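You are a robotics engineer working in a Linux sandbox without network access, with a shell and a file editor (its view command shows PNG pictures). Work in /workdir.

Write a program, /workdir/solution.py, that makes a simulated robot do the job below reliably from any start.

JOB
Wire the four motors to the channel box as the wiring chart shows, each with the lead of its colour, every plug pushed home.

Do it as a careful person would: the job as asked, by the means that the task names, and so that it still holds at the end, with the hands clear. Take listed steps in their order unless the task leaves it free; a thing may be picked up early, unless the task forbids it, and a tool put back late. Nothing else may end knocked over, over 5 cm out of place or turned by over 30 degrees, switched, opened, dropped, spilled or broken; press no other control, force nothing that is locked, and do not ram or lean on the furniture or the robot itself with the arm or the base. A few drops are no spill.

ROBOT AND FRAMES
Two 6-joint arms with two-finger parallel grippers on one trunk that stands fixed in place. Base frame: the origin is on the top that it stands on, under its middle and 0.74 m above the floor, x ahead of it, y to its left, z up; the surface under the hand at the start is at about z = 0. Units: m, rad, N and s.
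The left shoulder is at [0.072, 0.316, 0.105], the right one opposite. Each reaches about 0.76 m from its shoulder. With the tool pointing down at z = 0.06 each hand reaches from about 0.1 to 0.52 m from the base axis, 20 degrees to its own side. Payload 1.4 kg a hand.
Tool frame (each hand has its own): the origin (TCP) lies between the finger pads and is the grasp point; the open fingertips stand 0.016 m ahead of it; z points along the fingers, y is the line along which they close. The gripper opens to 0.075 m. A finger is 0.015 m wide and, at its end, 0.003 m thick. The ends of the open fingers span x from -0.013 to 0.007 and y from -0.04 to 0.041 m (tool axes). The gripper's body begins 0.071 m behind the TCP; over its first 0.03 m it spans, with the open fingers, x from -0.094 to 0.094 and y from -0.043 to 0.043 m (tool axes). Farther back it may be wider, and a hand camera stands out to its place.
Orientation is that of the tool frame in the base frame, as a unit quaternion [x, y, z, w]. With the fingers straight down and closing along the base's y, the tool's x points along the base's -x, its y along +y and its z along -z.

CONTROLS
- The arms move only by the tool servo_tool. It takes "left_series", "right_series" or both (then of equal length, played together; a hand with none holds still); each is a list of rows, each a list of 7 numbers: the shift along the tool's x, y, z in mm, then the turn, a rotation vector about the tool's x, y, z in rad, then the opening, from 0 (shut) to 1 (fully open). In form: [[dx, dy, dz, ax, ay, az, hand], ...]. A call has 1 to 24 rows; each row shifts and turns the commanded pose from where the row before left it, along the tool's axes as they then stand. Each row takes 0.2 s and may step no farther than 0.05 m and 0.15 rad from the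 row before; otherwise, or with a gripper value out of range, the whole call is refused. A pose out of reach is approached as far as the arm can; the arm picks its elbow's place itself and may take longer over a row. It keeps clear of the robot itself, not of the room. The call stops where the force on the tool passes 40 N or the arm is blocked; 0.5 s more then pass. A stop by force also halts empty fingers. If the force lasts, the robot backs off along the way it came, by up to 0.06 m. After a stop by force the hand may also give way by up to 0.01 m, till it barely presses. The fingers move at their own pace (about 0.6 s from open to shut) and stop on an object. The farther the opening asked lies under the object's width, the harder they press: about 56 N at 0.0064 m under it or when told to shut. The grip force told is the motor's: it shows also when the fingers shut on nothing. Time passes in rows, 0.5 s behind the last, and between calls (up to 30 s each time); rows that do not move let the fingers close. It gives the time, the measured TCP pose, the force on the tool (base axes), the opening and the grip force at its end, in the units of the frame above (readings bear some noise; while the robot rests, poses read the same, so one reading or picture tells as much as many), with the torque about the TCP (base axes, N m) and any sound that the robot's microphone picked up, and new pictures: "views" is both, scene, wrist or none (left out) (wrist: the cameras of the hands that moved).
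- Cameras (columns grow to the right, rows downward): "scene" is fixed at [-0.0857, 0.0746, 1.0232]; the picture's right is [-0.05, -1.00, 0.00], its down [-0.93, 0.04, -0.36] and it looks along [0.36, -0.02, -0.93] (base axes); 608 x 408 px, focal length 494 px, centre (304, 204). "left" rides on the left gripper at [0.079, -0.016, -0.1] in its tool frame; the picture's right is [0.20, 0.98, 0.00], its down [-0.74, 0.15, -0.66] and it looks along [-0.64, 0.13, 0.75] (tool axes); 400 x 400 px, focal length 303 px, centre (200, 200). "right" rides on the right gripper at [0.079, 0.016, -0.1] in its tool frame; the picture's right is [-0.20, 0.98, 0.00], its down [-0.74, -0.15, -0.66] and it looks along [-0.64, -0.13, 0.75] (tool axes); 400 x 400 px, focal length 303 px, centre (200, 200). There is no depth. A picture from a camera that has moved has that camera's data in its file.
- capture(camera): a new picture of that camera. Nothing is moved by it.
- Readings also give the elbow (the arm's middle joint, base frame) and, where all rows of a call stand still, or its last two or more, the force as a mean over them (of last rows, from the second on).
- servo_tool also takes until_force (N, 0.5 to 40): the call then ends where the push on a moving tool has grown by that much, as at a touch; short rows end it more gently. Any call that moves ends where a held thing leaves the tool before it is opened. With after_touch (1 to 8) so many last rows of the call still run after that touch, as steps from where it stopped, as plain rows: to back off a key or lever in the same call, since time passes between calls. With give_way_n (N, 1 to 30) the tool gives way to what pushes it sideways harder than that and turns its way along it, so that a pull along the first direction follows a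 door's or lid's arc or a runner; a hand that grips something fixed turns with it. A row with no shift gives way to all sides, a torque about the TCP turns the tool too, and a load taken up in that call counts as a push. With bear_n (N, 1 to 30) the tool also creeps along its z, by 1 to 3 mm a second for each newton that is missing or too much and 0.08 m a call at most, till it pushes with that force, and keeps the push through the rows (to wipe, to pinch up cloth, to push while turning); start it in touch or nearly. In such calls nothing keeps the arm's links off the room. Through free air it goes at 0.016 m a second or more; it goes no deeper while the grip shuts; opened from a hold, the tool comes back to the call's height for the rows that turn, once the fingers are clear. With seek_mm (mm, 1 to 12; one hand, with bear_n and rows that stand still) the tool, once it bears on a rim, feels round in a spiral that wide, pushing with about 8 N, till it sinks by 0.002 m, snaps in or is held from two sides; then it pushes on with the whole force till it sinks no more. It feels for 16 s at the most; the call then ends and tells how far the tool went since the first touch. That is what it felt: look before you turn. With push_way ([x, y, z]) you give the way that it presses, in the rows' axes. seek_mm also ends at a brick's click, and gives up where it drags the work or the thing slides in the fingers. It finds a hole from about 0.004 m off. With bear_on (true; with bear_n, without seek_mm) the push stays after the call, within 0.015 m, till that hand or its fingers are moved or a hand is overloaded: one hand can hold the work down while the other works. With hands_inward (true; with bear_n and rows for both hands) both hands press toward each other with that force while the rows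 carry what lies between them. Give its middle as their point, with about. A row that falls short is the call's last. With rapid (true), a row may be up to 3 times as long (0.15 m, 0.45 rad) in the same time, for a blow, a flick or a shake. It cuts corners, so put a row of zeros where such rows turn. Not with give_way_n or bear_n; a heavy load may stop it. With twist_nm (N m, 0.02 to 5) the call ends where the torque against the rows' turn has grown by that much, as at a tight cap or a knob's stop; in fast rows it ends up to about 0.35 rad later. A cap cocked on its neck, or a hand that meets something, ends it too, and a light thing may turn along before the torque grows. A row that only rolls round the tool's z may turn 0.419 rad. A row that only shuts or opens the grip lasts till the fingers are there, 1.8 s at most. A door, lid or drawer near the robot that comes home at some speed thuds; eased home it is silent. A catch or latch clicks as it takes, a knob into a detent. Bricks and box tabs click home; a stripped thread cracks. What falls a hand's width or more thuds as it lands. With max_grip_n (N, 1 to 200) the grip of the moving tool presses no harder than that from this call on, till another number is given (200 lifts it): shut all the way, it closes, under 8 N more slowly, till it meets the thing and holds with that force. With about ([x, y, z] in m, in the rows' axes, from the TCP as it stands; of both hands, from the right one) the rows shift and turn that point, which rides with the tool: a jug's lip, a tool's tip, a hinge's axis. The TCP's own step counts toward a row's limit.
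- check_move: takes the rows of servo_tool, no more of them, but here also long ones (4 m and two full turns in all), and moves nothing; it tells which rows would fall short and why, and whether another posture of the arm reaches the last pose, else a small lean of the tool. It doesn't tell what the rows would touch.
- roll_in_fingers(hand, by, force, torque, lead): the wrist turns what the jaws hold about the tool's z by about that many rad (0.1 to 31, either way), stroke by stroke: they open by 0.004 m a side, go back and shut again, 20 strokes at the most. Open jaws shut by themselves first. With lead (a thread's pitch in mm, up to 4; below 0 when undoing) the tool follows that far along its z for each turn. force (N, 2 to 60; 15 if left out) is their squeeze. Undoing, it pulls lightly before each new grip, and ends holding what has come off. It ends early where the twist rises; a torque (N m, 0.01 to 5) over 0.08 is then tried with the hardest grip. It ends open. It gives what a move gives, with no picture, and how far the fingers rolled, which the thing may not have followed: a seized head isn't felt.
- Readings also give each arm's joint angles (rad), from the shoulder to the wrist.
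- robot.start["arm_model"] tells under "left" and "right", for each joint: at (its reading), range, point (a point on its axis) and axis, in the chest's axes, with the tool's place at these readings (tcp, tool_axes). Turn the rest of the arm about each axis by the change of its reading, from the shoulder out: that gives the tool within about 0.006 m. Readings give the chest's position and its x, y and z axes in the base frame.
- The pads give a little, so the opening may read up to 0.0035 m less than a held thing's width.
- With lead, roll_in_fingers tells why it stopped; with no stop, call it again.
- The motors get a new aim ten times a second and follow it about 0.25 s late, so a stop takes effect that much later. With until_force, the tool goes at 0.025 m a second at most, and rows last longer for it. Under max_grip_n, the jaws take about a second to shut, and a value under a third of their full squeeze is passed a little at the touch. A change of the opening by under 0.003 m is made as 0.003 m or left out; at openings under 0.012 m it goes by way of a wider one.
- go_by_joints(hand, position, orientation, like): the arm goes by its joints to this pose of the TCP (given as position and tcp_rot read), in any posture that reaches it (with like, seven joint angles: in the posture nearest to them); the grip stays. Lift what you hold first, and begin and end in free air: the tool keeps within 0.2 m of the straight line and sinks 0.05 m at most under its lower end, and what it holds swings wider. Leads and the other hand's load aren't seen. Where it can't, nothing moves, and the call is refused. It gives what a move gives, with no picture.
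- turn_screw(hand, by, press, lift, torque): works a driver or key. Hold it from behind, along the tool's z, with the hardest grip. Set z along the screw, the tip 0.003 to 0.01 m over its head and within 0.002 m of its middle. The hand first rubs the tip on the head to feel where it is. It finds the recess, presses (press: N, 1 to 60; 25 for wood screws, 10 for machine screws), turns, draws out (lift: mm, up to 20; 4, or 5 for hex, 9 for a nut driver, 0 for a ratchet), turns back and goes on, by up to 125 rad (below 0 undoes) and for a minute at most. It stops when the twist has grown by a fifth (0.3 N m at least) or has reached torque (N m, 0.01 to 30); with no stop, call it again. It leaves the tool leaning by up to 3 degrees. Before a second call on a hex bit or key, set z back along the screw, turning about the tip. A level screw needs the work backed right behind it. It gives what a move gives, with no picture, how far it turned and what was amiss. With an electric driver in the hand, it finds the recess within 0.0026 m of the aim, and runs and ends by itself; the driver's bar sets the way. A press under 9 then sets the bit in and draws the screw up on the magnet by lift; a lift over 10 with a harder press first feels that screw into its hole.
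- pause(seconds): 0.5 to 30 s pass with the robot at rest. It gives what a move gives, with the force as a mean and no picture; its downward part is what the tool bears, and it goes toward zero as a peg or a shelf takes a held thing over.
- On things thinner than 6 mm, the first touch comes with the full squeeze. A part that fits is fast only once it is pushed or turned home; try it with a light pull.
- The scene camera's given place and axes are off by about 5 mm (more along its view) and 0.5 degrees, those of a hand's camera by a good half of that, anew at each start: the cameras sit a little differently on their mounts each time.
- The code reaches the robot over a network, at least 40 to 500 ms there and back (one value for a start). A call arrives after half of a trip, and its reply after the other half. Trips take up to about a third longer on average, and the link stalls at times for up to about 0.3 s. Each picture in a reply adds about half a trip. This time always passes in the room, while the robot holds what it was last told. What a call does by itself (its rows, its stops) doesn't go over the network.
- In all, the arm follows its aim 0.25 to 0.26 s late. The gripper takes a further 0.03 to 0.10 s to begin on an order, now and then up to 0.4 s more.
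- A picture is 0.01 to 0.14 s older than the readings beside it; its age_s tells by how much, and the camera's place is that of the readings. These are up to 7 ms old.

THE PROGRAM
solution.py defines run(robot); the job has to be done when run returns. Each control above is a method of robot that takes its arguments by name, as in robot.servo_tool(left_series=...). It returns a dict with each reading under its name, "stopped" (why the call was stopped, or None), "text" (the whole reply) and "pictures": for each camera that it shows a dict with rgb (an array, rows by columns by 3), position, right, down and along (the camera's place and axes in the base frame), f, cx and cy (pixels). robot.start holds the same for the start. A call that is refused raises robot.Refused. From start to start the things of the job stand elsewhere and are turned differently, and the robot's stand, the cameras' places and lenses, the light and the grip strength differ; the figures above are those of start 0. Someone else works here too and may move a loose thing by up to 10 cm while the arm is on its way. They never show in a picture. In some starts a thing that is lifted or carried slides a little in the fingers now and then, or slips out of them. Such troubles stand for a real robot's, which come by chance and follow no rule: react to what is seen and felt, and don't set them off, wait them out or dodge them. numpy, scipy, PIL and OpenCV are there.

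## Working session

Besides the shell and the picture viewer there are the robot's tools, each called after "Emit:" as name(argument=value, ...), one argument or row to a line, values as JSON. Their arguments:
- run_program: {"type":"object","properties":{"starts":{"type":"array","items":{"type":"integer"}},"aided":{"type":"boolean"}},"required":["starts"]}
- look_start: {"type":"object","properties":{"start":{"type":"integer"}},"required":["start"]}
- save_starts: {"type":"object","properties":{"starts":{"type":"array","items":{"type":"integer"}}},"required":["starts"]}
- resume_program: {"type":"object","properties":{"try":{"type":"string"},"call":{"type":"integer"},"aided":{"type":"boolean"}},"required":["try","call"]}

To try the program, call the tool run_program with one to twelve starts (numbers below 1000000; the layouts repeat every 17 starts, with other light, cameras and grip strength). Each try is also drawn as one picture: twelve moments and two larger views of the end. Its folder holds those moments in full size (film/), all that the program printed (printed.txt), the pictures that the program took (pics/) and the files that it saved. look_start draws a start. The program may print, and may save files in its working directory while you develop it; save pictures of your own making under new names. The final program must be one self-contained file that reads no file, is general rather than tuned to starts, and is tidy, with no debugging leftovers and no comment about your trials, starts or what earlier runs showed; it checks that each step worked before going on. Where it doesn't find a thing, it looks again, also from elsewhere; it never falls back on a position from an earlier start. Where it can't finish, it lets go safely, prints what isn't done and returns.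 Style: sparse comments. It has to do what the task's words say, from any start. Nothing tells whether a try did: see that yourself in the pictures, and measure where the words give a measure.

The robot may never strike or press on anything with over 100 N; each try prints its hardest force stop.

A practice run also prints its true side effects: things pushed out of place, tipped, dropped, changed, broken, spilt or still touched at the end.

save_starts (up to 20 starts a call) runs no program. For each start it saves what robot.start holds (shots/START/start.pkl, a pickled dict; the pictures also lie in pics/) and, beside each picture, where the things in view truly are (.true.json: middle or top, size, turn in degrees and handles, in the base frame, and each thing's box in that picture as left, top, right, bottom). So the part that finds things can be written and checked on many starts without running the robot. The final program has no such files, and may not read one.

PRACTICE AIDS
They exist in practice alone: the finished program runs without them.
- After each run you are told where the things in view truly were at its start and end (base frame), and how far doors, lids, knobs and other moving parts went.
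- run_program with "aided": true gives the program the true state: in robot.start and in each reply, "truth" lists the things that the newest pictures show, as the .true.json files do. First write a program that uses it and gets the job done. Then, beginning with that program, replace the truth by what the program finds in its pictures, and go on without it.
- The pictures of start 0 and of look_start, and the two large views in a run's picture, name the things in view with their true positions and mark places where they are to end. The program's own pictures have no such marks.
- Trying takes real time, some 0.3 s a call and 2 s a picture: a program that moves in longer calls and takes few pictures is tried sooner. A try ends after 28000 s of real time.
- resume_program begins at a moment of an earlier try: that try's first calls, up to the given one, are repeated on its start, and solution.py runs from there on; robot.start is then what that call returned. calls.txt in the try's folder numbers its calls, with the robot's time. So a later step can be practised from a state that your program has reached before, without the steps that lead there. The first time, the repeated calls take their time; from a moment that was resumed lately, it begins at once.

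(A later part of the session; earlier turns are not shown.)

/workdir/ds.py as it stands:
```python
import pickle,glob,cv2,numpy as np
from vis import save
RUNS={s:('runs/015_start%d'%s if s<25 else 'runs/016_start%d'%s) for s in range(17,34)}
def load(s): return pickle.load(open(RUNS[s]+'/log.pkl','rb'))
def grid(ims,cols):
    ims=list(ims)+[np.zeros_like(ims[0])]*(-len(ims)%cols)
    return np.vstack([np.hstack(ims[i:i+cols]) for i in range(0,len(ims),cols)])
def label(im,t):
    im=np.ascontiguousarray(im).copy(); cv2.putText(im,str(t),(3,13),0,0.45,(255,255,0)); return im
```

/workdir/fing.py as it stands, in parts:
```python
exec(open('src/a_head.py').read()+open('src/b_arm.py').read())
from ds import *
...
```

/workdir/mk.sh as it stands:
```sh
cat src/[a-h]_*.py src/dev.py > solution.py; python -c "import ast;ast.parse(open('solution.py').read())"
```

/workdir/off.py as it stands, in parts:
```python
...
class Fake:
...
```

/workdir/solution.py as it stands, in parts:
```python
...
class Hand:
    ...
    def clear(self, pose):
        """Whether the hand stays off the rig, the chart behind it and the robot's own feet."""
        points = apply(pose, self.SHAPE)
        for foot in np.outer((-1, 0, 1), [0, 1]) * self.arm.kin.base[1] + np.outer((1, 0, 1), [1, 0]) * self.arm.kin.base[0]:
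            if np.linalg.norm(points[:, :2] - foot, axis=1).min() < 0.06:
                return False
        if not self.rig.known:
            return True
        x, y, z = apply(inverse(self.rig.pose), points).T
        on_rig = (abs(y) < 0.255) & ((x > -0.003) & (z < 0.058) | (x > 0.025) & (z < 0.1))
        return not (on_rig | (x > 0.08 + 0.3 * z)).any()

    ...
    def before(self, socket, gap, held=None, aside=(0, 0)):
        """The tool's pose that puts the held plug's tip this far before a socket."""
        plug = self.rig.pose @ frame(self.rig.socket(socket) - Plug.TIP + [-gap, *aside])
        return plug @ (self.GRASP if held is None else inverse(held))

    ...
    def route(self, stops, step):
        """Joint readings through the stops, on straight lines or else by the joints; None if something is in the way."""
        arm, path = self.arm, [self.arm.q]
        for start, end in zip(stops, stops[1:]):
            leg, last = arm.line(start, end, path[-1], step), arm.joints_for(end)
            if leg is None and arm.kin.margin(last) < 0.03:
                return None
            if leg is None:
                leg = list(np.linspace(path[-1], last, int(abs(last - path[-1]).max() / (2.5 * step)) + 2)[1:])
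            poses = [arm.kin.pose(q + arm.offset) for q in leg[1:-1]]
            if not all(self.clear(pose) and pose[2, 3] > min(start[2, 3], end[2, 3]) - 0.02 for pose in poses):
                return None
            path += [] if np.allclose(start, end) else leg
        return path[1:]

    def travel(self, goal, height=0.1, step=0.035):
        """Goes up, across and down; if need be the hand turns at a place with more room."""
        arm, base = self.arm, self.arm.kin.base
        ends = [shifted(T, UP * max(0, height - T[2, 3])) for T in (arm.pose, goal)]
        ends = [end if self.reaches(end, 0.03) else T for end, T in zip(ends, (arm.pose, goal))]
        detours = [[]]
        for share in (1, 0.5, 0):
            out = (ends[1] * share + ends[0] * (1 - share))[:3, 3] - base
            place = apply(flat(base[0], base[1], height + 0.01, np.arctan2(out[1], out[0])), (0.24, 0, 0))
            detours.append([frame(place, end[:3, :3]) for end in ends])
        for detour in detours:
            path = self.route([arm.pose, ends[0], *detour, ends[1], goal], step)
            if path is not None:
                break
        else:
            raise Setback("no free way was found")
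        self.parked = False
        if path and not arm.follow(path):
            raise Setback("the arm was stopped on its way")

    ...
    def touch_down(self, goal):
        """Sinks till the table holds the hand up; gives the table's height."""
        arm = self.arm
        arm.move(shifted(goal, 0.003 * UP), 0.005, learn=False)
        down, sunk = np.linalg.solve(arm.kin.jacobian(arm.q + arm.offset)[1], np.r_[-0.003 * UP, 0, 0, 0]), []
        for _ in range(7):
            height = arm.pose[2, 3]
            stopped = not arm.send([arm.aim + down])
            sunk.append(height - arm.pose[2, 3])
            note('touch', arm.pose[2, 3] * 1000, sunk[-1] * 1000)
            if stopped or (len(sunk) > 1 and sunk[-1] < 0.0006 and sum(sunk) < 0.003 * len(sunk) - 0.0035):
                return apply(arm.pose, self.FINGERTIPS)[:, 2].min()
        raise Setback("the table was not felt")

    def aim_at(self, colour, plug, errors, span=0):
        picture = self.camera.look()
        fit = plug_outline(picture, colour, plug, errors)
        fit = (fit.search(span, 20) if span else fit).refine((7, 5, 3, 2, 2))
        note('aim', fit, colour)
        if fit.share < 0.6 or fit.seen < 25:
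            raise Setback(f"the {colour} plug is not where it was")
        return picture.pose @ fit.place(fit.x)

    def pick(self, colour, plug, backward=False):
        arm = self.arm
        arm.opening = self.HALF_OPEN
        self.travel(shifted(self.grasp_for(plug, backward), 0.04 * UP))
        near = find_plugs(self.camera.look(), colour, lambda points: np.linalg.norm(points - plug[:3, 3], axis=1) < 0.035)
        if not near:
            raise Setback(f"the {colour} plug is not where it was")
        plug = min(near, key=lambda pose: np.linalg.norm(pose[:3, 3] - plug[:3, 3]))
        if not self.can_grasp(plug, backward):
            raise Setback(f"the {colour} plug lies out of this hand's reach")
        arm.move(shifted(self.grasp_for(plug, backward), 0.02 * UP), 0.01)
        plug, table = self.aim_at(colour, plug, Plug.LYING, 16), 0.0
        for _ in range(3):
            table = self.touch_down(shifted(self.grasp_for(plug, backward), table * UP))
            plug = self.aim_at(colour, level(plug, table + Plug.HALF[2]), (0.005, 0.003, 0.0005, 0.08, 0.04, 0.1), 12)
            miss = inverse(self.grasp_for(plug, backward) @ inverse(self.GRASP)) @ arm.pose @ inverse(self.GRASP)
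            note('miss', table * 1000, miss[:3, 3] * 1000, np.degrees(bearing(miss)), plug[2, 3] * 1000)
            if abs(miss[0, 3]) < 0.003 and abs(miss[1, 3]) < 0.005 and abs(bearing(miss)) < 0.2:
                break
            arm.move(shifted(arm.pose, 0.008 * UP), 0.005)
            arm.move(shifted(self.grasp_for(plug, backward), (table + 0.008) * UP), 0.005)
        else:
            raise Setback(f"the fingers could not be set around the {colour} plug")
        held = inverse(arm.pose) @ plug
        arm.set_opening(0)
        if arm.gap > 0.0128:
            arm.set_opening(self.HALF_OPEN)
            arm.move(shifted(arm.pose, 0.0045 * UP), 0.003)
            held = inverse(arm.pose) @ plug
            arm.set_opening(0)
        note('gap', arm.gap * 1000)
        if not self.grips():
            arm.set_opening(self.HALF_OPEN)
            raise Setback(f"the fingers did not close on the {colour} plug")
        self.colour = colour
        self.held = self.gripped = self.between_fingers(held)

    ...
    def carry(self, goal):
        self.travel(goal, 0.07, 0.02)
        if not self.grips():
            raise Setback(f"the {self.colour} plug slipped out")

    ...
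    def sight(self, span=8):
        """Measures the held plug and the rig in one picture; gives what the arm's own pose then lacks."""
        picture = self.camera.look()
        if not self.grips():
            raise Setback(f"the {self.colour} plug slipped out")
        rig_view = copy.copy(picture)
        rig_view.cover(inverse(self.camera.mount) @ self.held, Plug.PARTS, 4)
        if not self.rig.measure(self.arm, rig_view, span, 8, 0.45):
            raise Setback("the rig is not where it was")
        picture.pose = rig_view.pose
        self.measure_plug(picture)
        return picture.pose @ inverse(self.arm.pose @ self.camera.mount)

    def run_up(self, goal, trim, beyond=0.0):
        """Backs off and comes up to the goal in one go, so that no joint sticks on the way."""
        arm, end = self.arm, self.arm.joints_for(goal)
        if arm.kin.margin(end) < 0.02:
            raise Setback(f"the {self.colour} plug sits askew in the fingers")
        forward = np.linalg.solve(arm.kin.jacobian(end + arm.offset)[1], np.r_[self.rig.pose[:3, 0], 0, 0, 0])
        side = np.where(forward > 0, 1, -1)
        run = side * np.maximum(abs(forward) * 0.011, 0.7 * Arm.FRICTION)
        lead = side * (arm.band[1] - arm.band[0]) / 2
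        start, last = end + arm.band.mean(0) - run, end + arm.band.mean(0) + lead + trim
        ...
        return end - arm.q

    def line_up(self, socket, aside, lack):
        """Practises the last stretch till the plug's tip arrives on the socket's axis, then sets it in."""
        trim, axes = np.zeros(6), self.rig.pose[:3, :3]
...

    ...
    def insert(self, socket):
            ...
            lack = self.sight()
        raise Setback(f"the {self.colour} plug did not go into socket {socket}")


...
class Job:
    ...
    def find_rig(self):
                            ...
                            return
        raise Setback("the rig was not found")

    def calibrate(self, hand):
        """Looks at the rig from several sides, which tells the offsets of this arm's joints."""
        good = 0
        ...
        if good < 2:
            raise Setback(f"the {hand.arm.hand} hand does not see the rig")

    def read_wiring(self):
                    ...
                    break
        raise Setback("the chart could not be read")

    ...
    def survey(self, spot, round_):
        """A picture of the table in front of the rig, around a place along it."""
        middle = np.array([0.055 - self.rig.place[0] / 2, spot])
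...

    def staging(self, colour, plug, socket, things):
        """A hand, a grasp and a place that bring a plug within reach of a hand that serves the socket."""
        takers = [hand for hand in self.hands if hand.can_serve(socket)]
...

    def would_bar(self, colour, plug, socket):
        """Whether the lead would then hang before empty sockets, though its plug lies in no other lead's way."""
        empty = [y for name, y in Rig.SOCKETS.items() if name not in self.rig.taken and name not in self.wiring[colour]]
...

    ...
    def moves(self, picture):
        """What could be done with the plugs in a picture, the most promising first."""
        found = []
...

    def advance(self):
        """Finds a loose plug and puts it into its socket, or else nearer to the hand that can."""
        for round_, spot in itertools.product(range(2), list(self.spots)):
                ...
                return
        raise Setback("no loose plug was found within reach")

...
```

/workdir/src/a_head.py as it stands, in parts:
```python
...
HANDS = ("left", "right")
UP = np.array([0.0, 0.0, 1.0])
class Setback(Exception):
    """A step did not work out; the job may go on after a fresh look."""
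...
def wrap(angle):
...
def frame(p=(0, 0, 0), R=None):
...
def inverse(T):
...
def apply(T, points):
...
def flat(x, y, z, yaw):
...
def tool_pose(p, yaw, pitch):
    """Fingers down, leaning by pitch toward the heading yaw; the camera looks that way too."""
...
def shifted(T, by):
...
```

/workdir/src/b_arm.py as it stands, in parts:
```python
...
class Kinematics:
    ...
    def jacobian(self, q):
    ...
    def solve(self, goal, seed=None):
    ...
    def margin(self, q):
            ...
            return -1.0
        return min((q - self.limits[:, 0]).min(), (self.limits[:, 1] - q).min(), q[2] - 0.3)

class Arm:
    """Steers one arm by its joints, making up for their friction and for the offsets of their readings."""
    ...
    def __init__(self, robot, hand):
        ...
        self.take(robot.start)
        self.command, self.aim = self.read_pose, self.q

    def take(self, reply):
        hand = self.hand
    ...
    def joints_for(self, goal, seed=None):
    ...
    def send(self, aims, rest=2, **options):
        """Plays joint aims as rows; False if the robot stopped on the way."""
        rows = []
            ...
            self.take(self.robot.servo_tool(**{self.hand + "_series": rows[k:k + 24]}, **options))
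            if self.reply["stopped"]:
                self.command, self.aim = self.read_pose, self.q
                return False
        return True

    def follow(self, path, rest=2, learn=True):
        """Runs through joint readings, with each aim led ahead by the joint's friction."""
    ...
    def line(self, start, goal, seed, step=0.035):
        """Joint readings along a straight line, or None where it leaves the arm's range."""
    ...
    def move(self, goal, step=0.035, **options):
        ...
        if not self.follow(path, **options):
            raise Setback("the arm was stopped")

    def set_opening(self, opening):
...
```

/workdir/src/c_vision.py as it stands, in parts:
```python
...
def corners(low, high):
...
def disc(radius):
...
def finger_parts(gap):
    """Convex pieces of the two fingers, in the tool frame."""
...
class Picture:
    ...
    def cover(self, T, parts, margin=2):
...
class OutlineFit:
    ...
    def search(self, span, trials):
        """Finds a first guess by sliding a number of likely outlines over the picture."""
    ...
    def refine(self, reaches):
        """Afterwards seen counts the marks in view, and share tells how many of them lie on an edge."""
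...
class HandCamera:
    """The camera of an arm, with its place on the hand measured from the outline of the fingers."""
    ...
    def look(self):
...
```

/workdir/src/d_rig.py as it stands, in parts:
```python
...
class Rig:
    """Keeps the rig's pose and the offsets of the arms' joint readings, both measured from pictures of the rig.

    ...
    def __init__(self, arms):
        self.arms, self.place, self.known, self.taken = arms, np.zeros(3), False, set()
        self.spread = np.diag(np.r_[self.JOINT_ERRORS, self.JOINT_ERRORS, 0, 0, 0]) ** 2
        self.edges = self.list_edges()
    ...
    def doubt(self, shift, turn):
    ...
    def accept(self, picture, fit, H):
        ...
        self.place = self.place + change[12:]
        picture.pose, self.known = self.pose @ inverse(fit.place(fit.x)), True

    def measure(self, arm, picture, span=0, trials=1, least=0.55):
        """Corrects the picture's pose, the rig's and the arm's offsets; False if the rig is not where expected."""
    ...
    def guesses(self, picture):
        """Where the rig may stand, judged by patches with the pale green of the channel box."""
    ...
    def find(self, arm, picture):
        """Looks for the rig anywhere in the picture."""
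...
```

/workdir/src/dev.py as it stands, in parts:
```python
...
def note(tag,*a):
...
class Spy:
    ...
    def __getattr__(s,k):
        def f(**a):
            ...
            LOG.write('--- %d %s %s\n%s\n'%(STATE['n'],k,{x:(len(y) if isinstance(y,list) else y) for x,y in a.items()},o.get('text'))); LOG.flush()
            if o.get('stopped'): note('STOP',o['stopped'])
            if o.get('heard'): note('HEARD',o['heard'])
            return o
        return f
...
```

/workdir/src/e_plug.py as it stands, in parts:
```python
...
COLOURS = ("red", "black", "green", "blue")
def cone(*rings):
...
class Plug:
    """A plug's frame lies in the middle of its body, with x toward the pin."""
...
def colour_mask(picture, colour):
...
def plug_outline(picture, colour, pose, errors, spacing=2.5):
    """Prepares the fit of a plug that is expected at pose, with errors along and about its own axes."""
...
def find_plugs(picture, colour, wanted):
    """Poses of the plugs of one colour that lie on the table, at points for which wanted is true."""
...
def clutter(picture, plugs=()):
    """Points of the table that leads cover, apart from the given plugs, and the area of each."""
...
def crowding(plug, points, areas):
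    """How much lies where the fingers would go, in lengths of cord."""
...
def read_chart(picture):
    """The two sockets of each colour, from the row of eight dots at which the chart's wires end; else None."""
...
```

```bash
cd /workdir && cp -r src src_v1 && python - <<'E'
import re
def sub(path,old,new,count=1):
    s=open(path).read(); assert old in s,(path,old); open(path,'w').write(s.replace(old,new,count))
A='src/b_arm.py'
sub(A,"(self.limits[:, 1] - q).min(), q[2] - 0.3)","(self.limits[:, 1] - q).min(), (q[2] - 0.3) / 3)")
sub(A,"""        self.command, self.aim = self.read_pose, self.q

    def take""","""        self.command, self.aim, self.adrift = self.read_pose, self.q, True

    def take""")
sub(A,'"""Plays joint aims as rows; False if the robot stopped on the way."""','"""Plays joint aims as rows; False if the robot stopped or fell short on the way."""')
sub(A,"""            if self.reply["stopped"]:
                self.command, self.aim = self.read_pose, self.q
                return False
        return True
""","""            if self.reply["stopped"] or "out of reach" in self.reply["text"]:
                self.command, self.aim, self.adrift = self.read_pose, self.q, True
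                return False
        return True

    def anchor(self):
        \"\"\"Rows are relative, so after a stop one absolute move tells the commanded pose again.\"\"\"
        if self.adrift:
            self.take(self.robot.go_by_joints(
                hand=self.hand, position=self.command[:3, 3].tolist(), like=self.reply[self.hand + "_joint angles"],
                orientation=Rotation.from_matrix(self.command[:3, :3]).as_quat().tolist()))
            self.adrift = False
""")
E
cat > src/f_hand.py <<'E'


# ---------------------------------------------------------------- what a hand does

def bearing(plug):
    return np.arctan2(plug[1, 0], plug[0, 0])


def level(plug, table=0.0):
    return flat(plug[0, 3], plug[1, 3], table + Plug.HALF[2], bearing(plug))


class Hand:
    GRASP = tool_pose((-0.0125, 0, 0.0115), 0, np.radians(30))
    HALF_OPEN = 0.4
    FINGERTIPS = np.array([(0.0057, 0.016, 0.0166), (0.0057, -0.016, 0.0166)])
    SHAPE = np.vstack([*finger_parts(0.03), corners((-0.055, -0.05, -0.1), (0.03, 0.05, -0.071)),
                       corners((0.06, -0.035, -0.125), (0.1, 0.035, -0.08))])
    FIRM, SLID = (0.0025, 0.0002, 0.0005, 0.01, 0.04, 0.006), (0.005, 0.0002, 0.002, 0.01, 0.15, 0.006)
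    STANDOFF = 0.0045
    PUSHES = (4, 7, 10, 13, 15, 17, 18, 19, 20, 21, 22)

    def __init__(self, arm, rig):
        self.arm, self.rig, self.camera = arm, rig, HandCamera(arm, arm.robot.start)
        self.side = np.sign(arm.kin.base[1])
        self.parked, self.calibrated, self.table = False, False, 0.002
        self.held, self.gripped, self.colour = None, None, None

    def clear(self, pose):
        """Whether the hand stays off the rig, the chart behind it and the robot's own feet."""
        points, (x, y, _) = apply(pose, self.SHAPE), self.arm.kin.base
        if any(np.linalg.norm(points[:, :2] - foot, axis=1).min() < 0.06 for foot in ((x, y), (0, 0), (x, -y))):
            return False
        if not self.rig.known:
            return True
        x, y, z = apply(inverse(self.rig.pose), points).T
        on_rig = (abs(y) < 0.255) & ((x > -0.003) & (z < 0.058) | (x > 0.025) & (z < 0.1))
        return not (on_rig | (x > 0.08 + 0.3 * z)).any()

    def reaches(self, pose, margin=0.08):
        return self.clear(pose) and self.arm.kin.margin(self.arm.joints_for(pose)) > margin

    def grasp_for(self, plug, turn, table=0.0):
        return level(plug, table) @ flat(0, 0, 0, turn) @ self.GRASP

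    def turn_for(self, plug, backward=False, margin=0.09):
        """The hand's heading against a lying plug's for a grasp, or None. Closing fingers straighten the plug a little."""
        out = plug[:2, 3] - self.arm.kin.base[:2]
        way = np.sign(wrap(np.arctan2(out[1], out[0]) - bearing(plug) - np.pi * backward))
        for turn in np.pi * backward + way * np.array([0, 0.15, 0.3]):
            grasp = self.grasp_for(plug, turn)
            if self.reaches(grasp, margin) and self.reaches(shifted(grasp, 0.05 * UP), margin):
                return turn
        return None

    def can_grasp(self, plug, backward=False):
        return self.turn_for(plug, backward) is not None

    def before(self, socket, gap, held=None, aside=(0, 0)):
        """The tool's pose that puts the held plug's tip this far before a socket."""
        plug = self.rig.pose @ frame(self.rig.socket(socket) - Plug.TIP + [-gap, *aside])
        return plug @ (self.GRASP if held is None else inverse(held))

    def can_serve(self, socket):
        return all(self.reaches(shifted(self.before(socket, gap), height * UP), margin)
                   for gap, height, margin in ((-0.009, 0, 0.14), (-0.009, 0.035, 0.09), (0.03, 0.03, 0.09)))

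    def route(self, stops, step):
        """Joint readings through the stops, on straight lines or else by the joints; None if something is in the way."""
        arm, path = self.arm, [self.arm.q]
        for start, end in zip(stops, stops[1:]):
            if np.allclose(start, end):
                continue
            leg, last = arm.line(start, end, path[-1], step), arm.joints_for(end)
            if leg is None and arm.kin.margin(last) < 0.03:
                return None
            if leg is None:
                leg = list(np.linspace(path[-1], last, int(abs(last - path[-1]).max() / (2.5 * step)) + 2)[1:])
            poses = [arm.kin.pose(q + arm.offset) for q in leg[1:-1]]
            if not all(self.clear(pose) and pose[2, 3] > min(start[2, 3], end[2, 3]) - 0.02 for pose in poses):
                return None
            path += leg
        return path[1:]

    def travel(self, goal, height=0.1, step=0.035):
        """Goes up, across and down; if need be the hand turns at a place with more room."""
        arm, base = self.arm, self.arm.kin.base
        ends = [self.raised(pose, height) for pose in (arm.pose, goal)]
        detours = [[]]
        for share in (1, 0.5, 0):
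            out = (ends[1] * share + ends[0] * (1 - share))[:3, 3] - base
            place = apply(flat(base[0], base[1], height + 0.01, np.arctan2(out[1], out[0])), (0.24, 0, 0))
            detours.append([frame(place, end[:3, :3]) for end in ends])
        paths = (self.route([arm.pose, ends[0], *detour, ends[1], goal], step) for detour in detours)
        path = next((path for path in paths if path is not None), None)
        if path is None:
            raise Setback("no free way was found")
        self.parked = False
        if path and not arm.follow(path):
            raise Setback("the arm was stopped on its way")

    def raised(self, pose, height):
        """The pose lifted to a height, or as near to it as the arm can."""
        for rise in np.arange(height - pose[2, 3], 0, -0.015):
            if self.reaches(shifted(pose, rise * UP), 0.04):
                return shifted(pose, rise * UP)
        return pose

    def park(self):
        if self.parked:
            return
        arm, out = self.arm, np.radians(40) * (self.side > 0)
        goal = tool_pose(arm.kin.base * [1, 1, 0] + apply(flat(0, 0, 0.18, out), (0.24, 0, 0)), out, 0.35)
        try:
            self.travel(goal, 0.13)
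        except Setback:
            up = arm.q - [0, 0.25, 0, 0, 0, 0]
            if not arm.follow([*np.linspace(arm.q, up, 5)[1:], *np.linspace(up, arm.joints_for(goal), 25)[1:]]):
                raise
        arm.anchor()
        self.parked = True

    def look_from(self, pose):
        self.arm.opening = 1.0
        self.travel(pose)
        return self.camera.look()

    def touch_down(self, goal):
        """Sinks till the table holds the hand up, and notes the table's height."""
        arm = self.arm
        arm.move(shifted(goal, 0.002 * UP), 0.005, learn=False)
        down, sunk = np.linalg.solve(arm.kin.jacobian(arm.q + arm.offset)[1], np.r_[-0.003 * UP, 0, 0, 0]), []
        for _ in range(9):
            height = arm.pose[2, 3]
            stopped = not arm.send([arm.aim + down])
            sunk.append(height - arm.pose[2, 3])
            note('touch', arm.pose[2, 3] * 1000, sunk[-1] * 1000)
            if stopped or (len(sunk) > 1 and sunk[-1] < 0.0006 and sum(sunk) < 0.003 * len(sunk) - 0.0035):
                self.table = np.clip(apply(arm.pose, self.FINGERTIPS)[:, 2].min(), -0.006, 0.009)
                return
        raise Setback("the table was not felt")

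    def aim_at(self, colour, plug, errors, span):
        picture = self.camera.look()
        fit = plug_outline(picture, colour, plug, errors).search(span, 20).refine((7, 5, 3, 2, 2))
        note('aim', fit, colour)
        if fit.share < 0.6 or fit.seen < 25:
            raise Setback(f"the {colour} plug is not where it was")
        return picture.pose @ fit.place(fit.x)

    def straddle(self, colour, plug, turn):
        """Sets the open fingers on the table on both sides of a plug; gives the plug's pose."""
        arm, trim = self.arm, np.zeros(3)
        arm.move(self.grasp_for(plug, turn, 0.02), 0.01)
        plug = self.aim_at(colour, level(plug, self.table), Plug.LYING, 16)
        for attempt in range(4):
            goal = shifted(self.grasp_for(plug, turn, self.table), trim)
            if attempt:
                arm.move(shifted(arm.pose, 0.008 * UP), 0.005)
                arm.move(shifted(goal, 0.008 * UP), 0.005)
            self.touch_down(goal)
            trim = np.clip(goal[:3, 3] - arm.pose[:3, 3], -0.006, 0.006) * [0.7, 0.7, 0]
            plug = self.aim_at(colour, level(plug, self.table), (0.005, 0.003, 0.0005, 0.08, 0.04, 0.1), 12)
            miss = self.GRASP @ inverse(self.grasp_for(plug, turn)) @ arm.pose @ inverse(self.GRASP)
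            note('miss', self.table * 1000, miss[:3, 3] * 1000, np.degrees(bearing(miss)), turn)
            if abs(miss[0, 3]) < 0.0035 and abs(miss[1, 3]) < 0.005 and abs(bearing(miss)) < 0.2:
                return plug
        raise Setback(f"the fingers could not be set around the {colour} plug")

    def pick(self, colour, plug, backward=False):
        arm = self.arm
        arm.opening = self.HALF_OPEN
        self.travel(self.grasp_for(plug, self.turn_for(plug, backward, 0.05), 0.04))
        near = find_plugs(self.camera.look(), colour, lambda points: np.linalg.norm(points - plug[:3, 3], axis=1) < 0.035)
        if not near:
            raise Setback(f"the {colour} plug is not where it was")
        plug = min(near, key=lambda pose: np.linalg.norm(pose[:3, 3] - plug[:3, 3]))
        turn = self.turn_for(plug, backward, 0.06)
        if turn is None:
            raise Setback(f"the {colour} plug lies out of this hand's reach")
        self.grip(colour, self.straddle(colour, plug, turn))

    def grip(self, colour, plug):
        arm = self.arm
        held = inverse(arm.pose) @ plug
        arm.set_opening(0)
        if arm.gap > 0.0128:
            # A cord beside the plug was caught too: grip above it.
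            arm.set_opening(self.HALF_OPEN)
            arm.move(shifted(arm.pose, 0.0045 * UP), 0.003)
            held = inverse(arm.pose) @ plug
            arm.set_opening(0)
        note('gap', arm.gap * 1000)
        if not self.grips():
            self.let_go()
            raise Setback(f"the fingers did not close on the {colour} plug")
        along, across = held[:3, 0] * [1, 0, 1] / np.hypot(held[0, 0], held[2, 0]), [0, np.sign(held[1, 1]), 0]
        self.colour = colour
        self.held = self.gripped = frame(held[:3, 3] * [1, 0, 1], np.transpose([along, across, np.cross(along, across)]))

    def grips(self):
        return 0.009 < self.arm.gap < 0.0128

    def check_grip(self):
        if not self.grips():
            raise Setback(f"the {self.colour} plug slipped out")

    def carry(self, goal):
        self.travel(goal, 0.07, 0.02)
        self.check_grip()

    def put_down(self, plug):
        goal = level(plug) @ inverse(self.held)
        goal = shifted(goal, UP * (self.table - apply(goal, self.FINGERTIPS)[:, 2].min()))
        self.carry(shifted(goal, 0.015 * UP))
        self.touch_down(goal)
        self.let_go()

    def let_go(self):
        arm = self.arm
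        arm.set_opening(self.HALF_OPEN)
        self.held = None
        inward = (arm.kin.base - arm.pose[:3, 3]) * [0.02, 0.02, 0]
        for k in range(3):
            path = arm.line(arm.pose, shifted(arm.pose, 0.035 * UP + k * inward), arm.q, 0.012)
            if path and arm.follow(path):
                return

    def measure_plug(self, picture):
        """Corrects where the plug sits in the fingers."""
        view = copy.copy(picture)
        for colour in COLOURS:
            if colour not in ("black", self.colour):
                view.free = view.free * (1 - cv2.dilate(colour_mask(picture, colour).astype(np.uint8), disc(2)))
        if self.colour == "black":
            holes = [cone((0, Rig.SOCKET_RADIUS)) + self.rig.socket(name) for name in Rig.SOCKETS]
            view.cover(inverse(picture.pose) @ self.rig.pose, holes, 2)
        expected = picture.pose @ inverse(self.camera.mount) @ self.gripped
        firm = plug_outline(view, self.colour, expected, self.FIRM, 1.5).refine((3, 2, 2))
        slid = plug_outline(view, self.colour, expected, self.SLID, 1.5).search(14, 24).refine((4, 3, 2, 2))
        note('held', firm, self.colour)
        note('slid', slid, self.colour)
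        if slid.share > max(0.8, firm.share + 0.15) and slid.seen > 0.7 * firm.seen:
            self.held = self.gripped = self.camera.mount @ slid.place(slid.x)
        elif firm.share > 0.55 and firm.seen > 20:
            self.held = self.camera.mount @ firm.place(firm.x)

    def sight(self, span=8):
        """Measures the held plug and the rig in one picture; gives what the arm's own pose then lacks."""
        picture = self.camera.look()
        self.check_grip()
        rig_view = copy.copy(picture)
        rig_view.cover(inverse(self.camera.mount) @ self.held, Plug.PARTS, 4)
        if not self.rig.measure(self.arm, rig_view, span, 8, 0.45):
            self.rig.lost = True
            raise Setback("the rig is not where it was")
        picture.pose = rig_view.pose
        self.measure_plug(picture)
        return picture.pose @ inverse(self.arm.pose @ self.camera.mount)

    def run_up(self, goal, trim, beyond=0.0):
        """Backs off and comes up to the goal in one go, so that no joint sticks; gives the joints' miss."""
        arm, end = self.arm, self.arm.joints_for(goal)
        if arm.kin.margin(end) < 0.02:
            raise Setback(f"the {self.colour} plug sits askew in the fingers")
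        forward = np.linalg.solve(arm.kin.jacobian(end + arm.offset)[1], np.r_[self.rig.pose[:3, 0], 0, 0, 0])
        side = np.where(forward > 0, 1, -1)
        run = side * np.maximum(abs(forward) * 0.011, 0.7 * Arm.FRICTION)
        lead = side * (arm.band[1] - arm.band[0]) / 2
        start, last = end + arm.band.mean(0) - run, end + arm.band.mean(0) + lead + trim
        back = np.where(side * (arm.q - end + run) > 0, -lead, lead)
        aims = [start + back, start + back, start + lead + trim, last - forward * 0.004, last]
        if not arm.send(aims + [last + forward * beyond] * (beyond > 0)):
            raise Setback("the arm was stopped")
        return end - arm.q

    def tip_error(self, socket, aside, lack):
        """From the held plug's tip to where it is aimed on the socket's mouth, in the rig's axes."""
        tip = apply(inverse(self.rig.pose) @ lack @ self.arm.pose @ self.held, Plug.TIP)
        return self.rig.socket(socket) + [0, *aside] - tip

    def line_up(self, socket, aside, lack):
        """Practises the last stretch till the plug's tip arrives on the socket's axis, then sets it in."""
        trim = np.zeros(6)
        for attempt in range(7):
            miss = self.run_up(inverse(lack) @ self.before(socket, self.STANDOFF, self.held, aside), trim)
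            trim += np.clip(miss, -0.015, 0.015) * 0.7 / (1 + 0.2 * attempt)
            if attempt == 0:
                lack = self.sight()
            note('line', self.tip_error(socket, aside, lack) * 1000)
            if attempt and np.hypot(*self.tip_error(socket, aside, lack)[1:]) < 0.0005 + 0.0001 * attempt:
                break
        self.run_up(inverse(lack) @ self.before(socket, self.STANDOFF, self.held, aside), trim, self.STANDOFF + 0.003)
        note('set', self.tip_error(socket, aside, lack) * 1000)
        return max(0, self.tip_error(socket, aside, lack)[0] + 0.003)

    def push(self, lead=0.0, insist=False):
        """Pushes straight on with rising force, from an aim that is lead ahead; True once the plug has snapped home."""
        arm, way = self.arm, self.rig.pose[:3, 0]
        J = arm.kin.jacobian(arm.q + arm.offset)[1]
        forward, per_newton = np.linalg.solve(J, np.r_[way, 0, 0, 0]), way @ J[:3] / arm.STIFFNESS
        base, origin, heard = arm.aim - forward * lead, arm.pose[:3, 3], len(arm.sounds)
        force, depths = 2, [0.0]

        def press(forces):
            free = arm.send([base + forward * depths[-1] + per_newton * f for f in forces], rest=1)
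            depths.append((arm.pose[:3, 3] - origin) @ way)
            return free

        for goal in self.PUSHES:
            free, force = press(np.linspace(force, goal, 3)[1:]), goal
            home = any("snap" in sound for sound in arm.sounds[heard:])
            note('push', force, depths[-1] * 1000, ((arm.pose[:3, 3] - origin) @ self.rig.pose[:3, 1:3]) * 1000)
            beside_hole = force >= 13 and depths[-1] - depths[1] < 0.00032 * force
            if home or not free or (beside_hole and not insist):
                break
        if free:
            press(np.linspace(force, 0, 5)[1:])
        self.rig.doubt(0.001, 0.003)
        return home

    def insert(self, socket):
        arm = self.arm
        self.carry(shifted(self.before(socket, 0.022, self.held), 0.025 * UP))
        lack = self.sight(20)
        for attempt, aside in enumerate(0.0015 * np.array([(0, 0), (0, 0), (0, 1), (0, -1), (1, 0), (-1, 0)])):
            if not self.reaches(inverse(lack) @ self.before(socket, -0.008, self.held), 0.04):
                raise Setback(f"the {self.colour} plug sits askew in the fingers")
            near = inverse(lack) @ self.before(socket, 0.01, self.held, aside)
            arm.move(frame([*near[:2, 3], max(near[2, 3], arm.pose[2, 3])], near[:3, :3]), 0.008, rest=0)
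            arm.move(near, 0.008)
            home = self.push(self.line_up(socket, aside, lack), insist=attempt == 1)
            note('result', socket, aside * 1000, home, self)
            if home:
                self.rig.taken.add(socket)
                return self.let_go()
            arm.move(shifted(arm.pose, -0.026 * self.rig.pose[:3, 0]), 0.004)
            lack = self.sight()
        raise Setback(f"the {self.colour} plug did not go into socket {socket}")

    def press_home(self, colour, socket, plug):
        """Grips a plug that hangs loose in its socket and pushes it home."""
        self.arm.opening = self.HALF_OPEN
        self.travel(shifted(plug @ self.GRASP, 0.035 * UP))
        for height in (0.02, 0.0):
            picture = self.camera.look()
            lack = np.eye(4)
            if self.rig.measure(self.arm, picture, 12, 8, 0.45):
                lack = picture.pose @ inverse(self.arm.pose @ self.camera.mount)
            self.arm.move(inverse(lack) @ shifted(plug @ self.GRASP, height * UP), 0.005)
        self.grip(colour, inverse(lack) @ plug)
        home = self.push(insist=True)
        note('pressed', socket, home)
        self.let_go()
E
cat > src/g_job.py <<'E'


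# ---------------------------------------------------------------- the job

class Job:
    ROUNDS = 40

    def __init__(self, robot):
        self.robot = robot
        arms = {hand: Arm(robot, hand) for hand in HANDS}
        self.rig = Rig(arms)
        self.hands = [Hand(arms[hand], self.rig) for hand in HANDS]
        self.wiring, self.tried, self.spots = None, [], [-0.04, 0.26, 0.11, -0.2, 0.4, -0.32]
        self.checked, self.empty_searches = set(), 0

    def use(self, hand):
        for other in self.hands:
            if other is not hand:
                other.park()
        return hand

    def view(self, x, y, z, yaw, pitch, rig=None):
        return (self.rig.pose if rig is None else rig) @ tool_pose((x, y, z), np.radians(yaw), np.radians(pitch))

    def nearest_first(self, y):
        return sorted(self.hands, key=lambda hand: -hand.side * y)

    def pictures_of_table(self):
        for hand in self.hands:
            hand.park()
        yield Picture(self.robot.capture(camera="scene")["pictures"]["scene"])
        for yaw, hand in itertools.product((-20, 15, -50), self.hands):
            pose = tool_pose((0.24, 0.24 * hand.side, 0.18), np.radians(yaw) * hand.side, np.radians(22))
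            yield self.use(hand).look_from(pose)

    def find_rig(self):
        for picture in self.pictures_of_table():
            for x, y, _ in self.rig.guesses(picture)[:1]:
                for hand, (aside, yaw, height) in itertools.product(self.nearest_first(y), ((0.1, -20, 0.13), (0, 0, 0.15))):
                    pose = self.view(-0.13, aside * hand.side, height, yaw * hand.side, 28, frame((x, y, 0)))
                    if hand.reaches(pose) and self.rig.find(hand.arm, self.use(hand).look_from(pose)):
                        return
        raise Setback("the rig was not found")

    def calibrate(self, hand):
        """Looks at the rig from several sides, which tells the offsets of this arm's joints."""
        good = 0
        for x, y, z, yaw in ((-0.13, 0.12, 0.12, -20), (-0.08, 0.2, 0.09, -55), (-0.08, 0.1, 0.09, 35),
                             (-0.1, 0.15, 0.1, 0), (-0.13, 0.25, 0.12, -35), (-0.15, 0.2, 0.14, -10)):
            pose = self.view(x, y * hand.side, z, yaw * hand.side, 30)
            if good < 3 and hand.reaches(pose):
                picture = self.use(hand).look_from(pose)
                good += self.rig.measure(hand.arm, picture, *((20, 20) if good else (45, 60)), 0.7)
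        if good < 2:
            self.rig.lost = True
            raise Setback(f"the {hand.arm.hand} hand does not see the rig")
        hand.calibrated = True

    def read_wiring(self):
        for x, y, pitch in itertools.product((-0.1, -0.15), (0, 0.08, -0.08), (52, 44)):
            pose = self.view(x, y, 0.22, 0, pitch)
            hand = next((hand for hand in self.nearest_first(self.rig.place[1] + 0.05) if hand.reaches(pose)), None)
            self.wiring = hand and read_chart(self.use(hand).look_from(pose))
            if self.wiring:
                return
        raise Setback("the chart could not be read")

    def prepare(self):
        if self.rig.lost:
            self.find_rig()
        for hand in sorted(self.hands, key=lambda hand: hand.parked):
            if not hand.calibrated:
                self.calibrate(hand)
            if not self.wiring:
                self.read_wiring()
                note('wiring', self.wiring, self.rig.place)

    def open_sockets(self, colour):
        return [socket for socket in self.wiring[colour] if socket not in self.rig.taken]

    def on_table(self, points):
        x, y, _ = apply(inverse(self.rig.pose), points).T
        beside = (abs(y) > 0.26) & (x < 0.05)
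        feet = np.min([np.linalg.norm(points[:, :2] - hand.arm.kin.base[:2], axis=1) for hand in self.hands], 0)
        return ((x < -0.012) | beside) & (points[:, 0] > 0.08) & (feet > 0.07)

    def survey(self, spot, round_):
        """A picture of the table in front of the rig, around a place along it."""
        middle = np.array([0.055 - self.rig.place[0] / 2, spot])
        yaws = (80, -80, 60, -60, 30, -30, 0)[::-1 if round_ else 1]
        hands = sorted(self.hands, key=lambda hand: hand.parked)
        for yaw, (back, pitch), hand in itertools.product(yaws, ((0.08, 17), (0.04, 3)), hands):
            x, y = middle - back * np.array([np.cos(np.radians(yaw)), np.sin(np.radians(yaw))])
            pose = self.view(x, y, 0.13, yaw, pitch)
            if hand.reaches(pose):
                picture = self.use(hand).look_from(pose)
                self.rig.measure(hand.arm, picture, 12, 10, 0.7)
                return picture
        return None

    def staging(self, colour, plug, socket, things):
        """A hand, a grasp and a place that bring a plug within reach of a hand that serves the socket."""
        takers = [hand for hand in self.hands if hand.can_serve(socket)]
        givers = [(hand, backward) for backward in (False, True) for hand in self.hands if hand.can_grasp(plug, backward)]
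        anchors = [apply(self.rig.pose, self.rig.socket(name)) for name in self.wiring[colour] if name in self.rig.taken]
        along = apply(inverse(self.rig.pose), plug[:3, 3])[1]
        places = []
        for x, y, yaw in itertools.product(np.arange(-0.19, -0.06, 0.03), np.arange(-5, 6) * 0.03, np.arange(-3, 4) * 0.45):
            place = self.rig.pose @ flat(x, along + y, 0, yaw)
            step, back = place[:3, 3] - plug[:3, 3], wrap(bearing(plug) - bearing(place))
            if np.linalg.norm(step) > 0.025 and all(np.linalg.norm(place[:3, 3] - anchor) < 0.3 for anchor in anchors):
                cost = np.linalg.norm(step) - 0.4 * step @ place[:3, 0] + 0.03 * abs(back) + 5 * crowding(place, *things)
                places.append((cost, place, back))
        places.sort(key=lambda entry: entry[0])
        # The cord turns a released plug most of the way back.
        for spring in (1.0, 0.7, 0.35, 0.0) if givers else ():
            for _, place, back in places:
                results = [place @ flat(0, 0, 0, turn) for turn in (spring * back + 0.1, spring * back - 0.1, 0)]
                if any(all(hand.can_grasp(result) for result in results) for hand in takers):
                    for hand, backward in givers:
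                        if hand.reaches(hand.grasp_for(place, np.pi * backward, 0.03)):
                            return hand, backward, place
        return None

    def would_bar(self, colour, plug, socket):
        """Whether the lead would then hang before empty sockets, though its plug lies in no other lead's way."""
        empty = [y for name, y in Rig.SOCKETS.items() if name not in self.rig.taken and name not in self.wiring[colour]]
        low, high = sorted(Rig.SOCKETS[name] for name in self.wiring[colour])
        along = apply(inverse(self.rig.pose), plug[:3, 3])[1]
        return (self.open_sockets(colour) == [socket] and any(low < y < high for y in empty)
                and all(abs(along - y) > 0.07 for y in empty))

    def failures(self, plug):
        return sum(np.linalg.norm(plug[:3, 3] - place) < 0.015 for place in self.tried)

    def moves(self, picture):
        """What could be done with the plugs in a picture, the most promising first."""
        found = []
        for colour in COLOURS:
            sockets = sorted(self.open_sockets(colour), key=Rig.SOCKETS.get)
            for plug in find_plugs(picture, colour, self.on_table) if sockets else []:
                things = clutter(picture, [plug])
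                crowd = crowding(plug, *things)
                for order, socket in enumerate(sockets):
                    hands = [hand for hand in self.hands if hand.can_serve(socket) and hand.can_grasp(plug)]
                    cost = (min(crowd, 0.03) * 40 + 0.1 * (not hands) + 0.02 * order - 4 * plug[0, 3]
                            + 0.4 * self.would_bar(colour, plug, socket) + self.failures(plug))
                    note('option', colour, socket, plug[:3, 3] * 1000, np.degrees(bearing(plug)), crowd * 1000, [h.arm.hand for h in hands], cost)
                    found.append((cost, colour, plug, socket, hands, things))
        return [entry[1:] for entry in sorted(found, key=lambda entry: entry[0])]

    def advance(self):
        """Finds a loose plug and puts it into its socket, or else nearer to the hand that can."""
        for round_, spot in itertools.product(range(2), list(self.spots)):
            picture = self.survey(spot, round_)
            for colour, plug, socket, hands, things in self.moves(picture) if picture else []:
                relay = None if hands else self.staging(colour, plug, socket, things)
                if not hands and not relay:
                    continue
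                self.spots.insert(0, self.spots.pop(self.spots.index(spot)))
                self.tried.append(plug[:3, 3])
                note('do', colour, socket, hands[0].arm.hand if hands else '%s %s to %s %.0f' % (relay[0].arm.hand, relay[1], relay[2][:2, 3] * 1000, np.degrees(bearing(relay[2]))))
                if hands:
                    hand = self.use(min(hands, key=lambda hand: abs(hand.arm.kin.base[1] - hand.before(socket, 0)[1, 3])))
                    hand.pick(colour, plug)
                    hand.insert(socket)
                else:
                    hand, backward, place = relay
                    self.use(hand).pick(colour, plug, backward)
                    hand.put_down(place)
                return
        self.empty_searches += 1
        self.rig.lost = True
        raise Setback("no loose plug was found within reach")

    def plug_in(self, picture, socket):
        """The pose of a plug of the right colour that the picture shows in a socket, or None."""
        colour = next(colour for colour in COLOURS if socket in self.wiring[colour])
        seat = self.rig.pose @ self.rig.seat(socket)
        fits = [plug_outline(picture, colour, seat @ frame((-out, 0, 0)), (0.002, 0.0005, 0.0005, 0.15, 0.04, 0.04), 1.5)
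                .refine((4, 3, 2, 2)) for out in (0, 0.005)]
        fit = max(fits, key=lambda fit: fit.share + 0.08 * (fit is fits[0]))
        note('seat', fit, colour, socket, (inverse(seat) @ picture.pose @ fit.place(fit.x))[:3, 3] * 1000, [round(f.share, 2) for f in fits])
        return (colour, picture.pose @ fit.place(fit.x)) if fit.share > 0.6 and fit.seen > 40 else None

    def inspect(self):
        """Looks whether each plug that was put in is still home; one that hangs loose is pushed again."""
        unseen, loose = set(self.rig.taken), []
        for (x, aside, yaw, pitch), y in itertools.product(
                ((-0.05, 0, 0, 12), (-0.07, 0.05, -30, 20), (-0.07, -0.05, 30, 20), (-0.09, 0.02, 0, 30)), (0.167, 0, -0.167)):
            near = [socket for socket in unseen if abs(Rig.SOCKETS[socket] - y) < 0.07]
            pose = self.view(x, y + aside, 0.1, yaw, pitch)
            hand = next((hand for hand in self.nearest_first(pose[1, 3]) if hand.reaches(pose)), None)
            if not near or not hand:
                continue
            picture = self.use(hand).look_from(pose)
            rig_view = copy.copy(picture)
            if not self.rig.measure(hand.arm, rig_view, 12, 10, 0.5):
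                continue
            picture.pose = rig_view.pose
            for socket in near:
                found = self.plug_in(picture, socket)
                if found:
                    unseen.remove(socket)
                    out = -apply(inverse(self.rig.pose @ self.rig.seat(socket)), found[1][:3, 3])[0]
                    loose += [(found[0], socket, out)] * int(out > 0.0022)
        note('inspect', unseen, loose)
        self.rig.taken -= unseen
        self.checked = self.rig.taken - {socket for _, socket, _ in loose}
        for colour, socket, out in loose:
            plug = self.rig.pose @ self.rig.seat(socket) @ frame((-out, 0, 0))
            hand = next(hand for hand in self.nearest_first(plug[1, 3]))
            self.use(hand).press_home(colour, socket, plug)

    def heard_pop(self):
        sounds = [sound for hand in self.hands for sound in hand.arm.sounds]
        for hand in self.hands:
            hand.arm.sounds = []
        return any("pop" in sound for sound in sounds)

    def recover(self):
        """Lays down whatever a hand still holds and takes the hands out of the way."""
        for hand in sorted(self.hands, key=lambda hand: hand.held is None):
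            try:
                if hand.held is not None and hand.grips():
                    plug = inverse(self.rig.pose) @ hand.arm.pose @ hand.held
                    hand.put_down(self.rig.pose @ flat(min(plug[0, 3], -0.08), plug[1, 3], 0, bearing(plug)))
            except Setback:
                pass
            try:
                if hand.held is not None:
                    hand.let_go()
                if hand.arm.adrift:
                    hand.park()
            except (Setback, self.robot.Refused):
                pass

    def run(self):
        for _ in range(self.ROUNDS):
            if len(self.checked) == len(Rig.SOCKETS) or self.empty_searches == 3:
                break
            try:
                self.prepare()
                if self.heard_pop() or len(self.rig.taken) == len(Rig.SOCKETS):
                    self.inspect()
                else:
                    self.advance()
            except (Setback, self.robot.Refused) as setback:
                note('SETBACK', setback)
                print(f"Setback: {setback}.")
                self.recover()
        for hand in self.hands:
            try:
                hand.park()
            except (Setback, self.robot.Refused) as setback:
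                print(f"The {hand.arm.hand} hand could not be parked: {setback}.")
        missing = [socket for socket in Rig.SOCKETS if socket not in self.checked]
        print("Not done: no plug was seen home in " + ", ".join(missing) if missing else "All eight plugs are home.")


def run(robot):
    Job(robot).run()
E
python - <<'E'
def sub(path,old,new,count=1):
    s=open(path).read(); assert old in s,(path,old); open(path,'w').write(s.replace(old,new,count))
R='/workdir/src/d_rig.py'
sub(R,"        self.arms, self.place, self.known, self.taken = arms, np.zeros(3), False, set()\n","        self.arms, self.place, self.taken = arms, np.zeros(3), set()\n        self.known, self.lost = False, True\n")
sub(R,"picture.pose, self.known = self.pose @ inverse(fit.place(fit.x)), True","picture.pose, self.known, self.lost = self.pose @ inverse(fit.place(fit.x)), True, False")
D='/workdir/src/dev.py'
sub(D,"            if o.get('stopped'): note('STOP',o['stopped'])","            if o.get('stopped'): note('STOP',o['stopped'])\n            if 'out of reach' in o.get('text',''): note('STOP',[l for l in o['text'].split('\\n') if 'out of reach' in l])")
E
sh mk.sh; cat > lg.sh <<'E'
for d in runs/$1*; do echo "== $d"; grep -E -A${3:-0} --no-group-separator " (${2:-do|SETBACK|STOP|CRASH|inspect|pressed|HEARD pop|result [^ ]+ [^ ]+ [^ ]+ False})" $d/out.txt | cut -c1-170; done
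E
cat > t11.py <<'E'
import pickle
from off import *
st=pickle.load(open('shots/0/start.pkl','rb'))
R=Fake(st); J=Job(R); J.rig.known=True
for x in (0.34,0.37,0.405):
  for h in J.hands:
    ys=[]
    for y in np.arange(-0.5,0.6,0.01):
        J.rig.place=np.array([x,y-0.02,0])
        if h.can_serve('2'): ys.append(y)
    print(x,h.arm.hand,round(min(ys),2),round(max(ys),2),len(ys))
J.rig.place=np.array([0.4,0.2,0])
for h in J.hands:
  print(h.arm.hand,'heading range by x (rows) and y')
  print('    ',*['%9.2f'%y for y in np.arange(-0.1,0.56,0.05)])
  for x in (0.33,0.29,0.25,0.21,0.17):
    row=[]
    for y in np.arange(-0.1,0.56,0.05):
        ok=[a for a in range(-180,181,10) if h.can_grasp(flat(x,y,0,np.radians(a)))]
        row.append('%4d:%4d'%(min(ok),max(ok)) if ok else '    -    ')
    print(x,*row)
E
time python t11.py
```

```text
0.34 left -0.15 0.59 75
0.34 right -0.5 0.15 66
0.37 left -0.14 0.59 74
0.37 right -0.5 0.14 65
0.405 left -0.12 0.59 72
0.405 right -0.5 0.12 63
left heading range by x (rows) and y
         -0.10     -0.05      0.00      0.05      0.10      0.15      0.20      0.25      0.30      0.35      0.40      0.45      0.50      0.55
0.33 -120:  40 -120:  50 -120:  60 -120:  70 -120:  80 -120:  80 -120:  90 -120: 100 -110: 110 -100: 120  -90: 120  -80: 120  -80: 120  -70: 120
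0.29 -140:  40 -140:  50 -140:  60 -140:  70 -140:  70 -140:  80 -130:  90 -120: 100 -110: 110 -100: 120  -90: 130  -80: 140  -70: 140  -70: 160
0.25 -170:  40 -170:  50 -170:  60 -170:  60 -160:  60 -150:  70 -140:  80 -120:  90 -110: 110  -90: 120  -80: 140  -70: 150  -60: 160  -60: 170
0.21 -180: 180 -180: 180 -180: 180 -170:  40 -160:  60 -150:  60 -140:  70 -120:  80 -100: 100  -80: 120  -70: 140  -60: 150  -60: 160  -50: 170
0.17 -180: 180 -180: 180 -180: 180 -180: 180 -170:  10 -160:  50 -140:  60 -120:  70     -      -70: 120  -60: 140  -50: 160  -50: 170 -180: 180
right heading range by x (rows) and y
         -0.10     -0.05      0.00      0.05      0.10      0.15      0.20      0.25      0.30      0.35      0.40      0.45      0.50      0.55
0.33  -80: 150  -70: 160  -60: 140  -50: 120  -40: 120  -20: 120   20: 110     -         -         -         -         -         -         -    
0.29  -70: 150  -70: 160  -60: 160  -50: 140  -40: 140  -20: 140   10: 130     -         -         -         -         -         -         -    
0.25  -60: 160  -60: 170  -60: 170  -50: 170  -40: 170  -20: 160    0: 140   40: 100     -         -         -         -         -         -    
0.21  -60: 160  -40: 170 -180: 180 -180: 180 -180: 180  -20: 170    0: 150   30: 120     -         -         -         -         -         -    
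0.17  -10: 170 -180: 180 -180: 180 -180: 180 -180: 180  -20: 170  -10: 160   30: 130     -         -         -         -         -         -    
real	0m29.463s
user	0m29.483s
sys	0m0.048s
```

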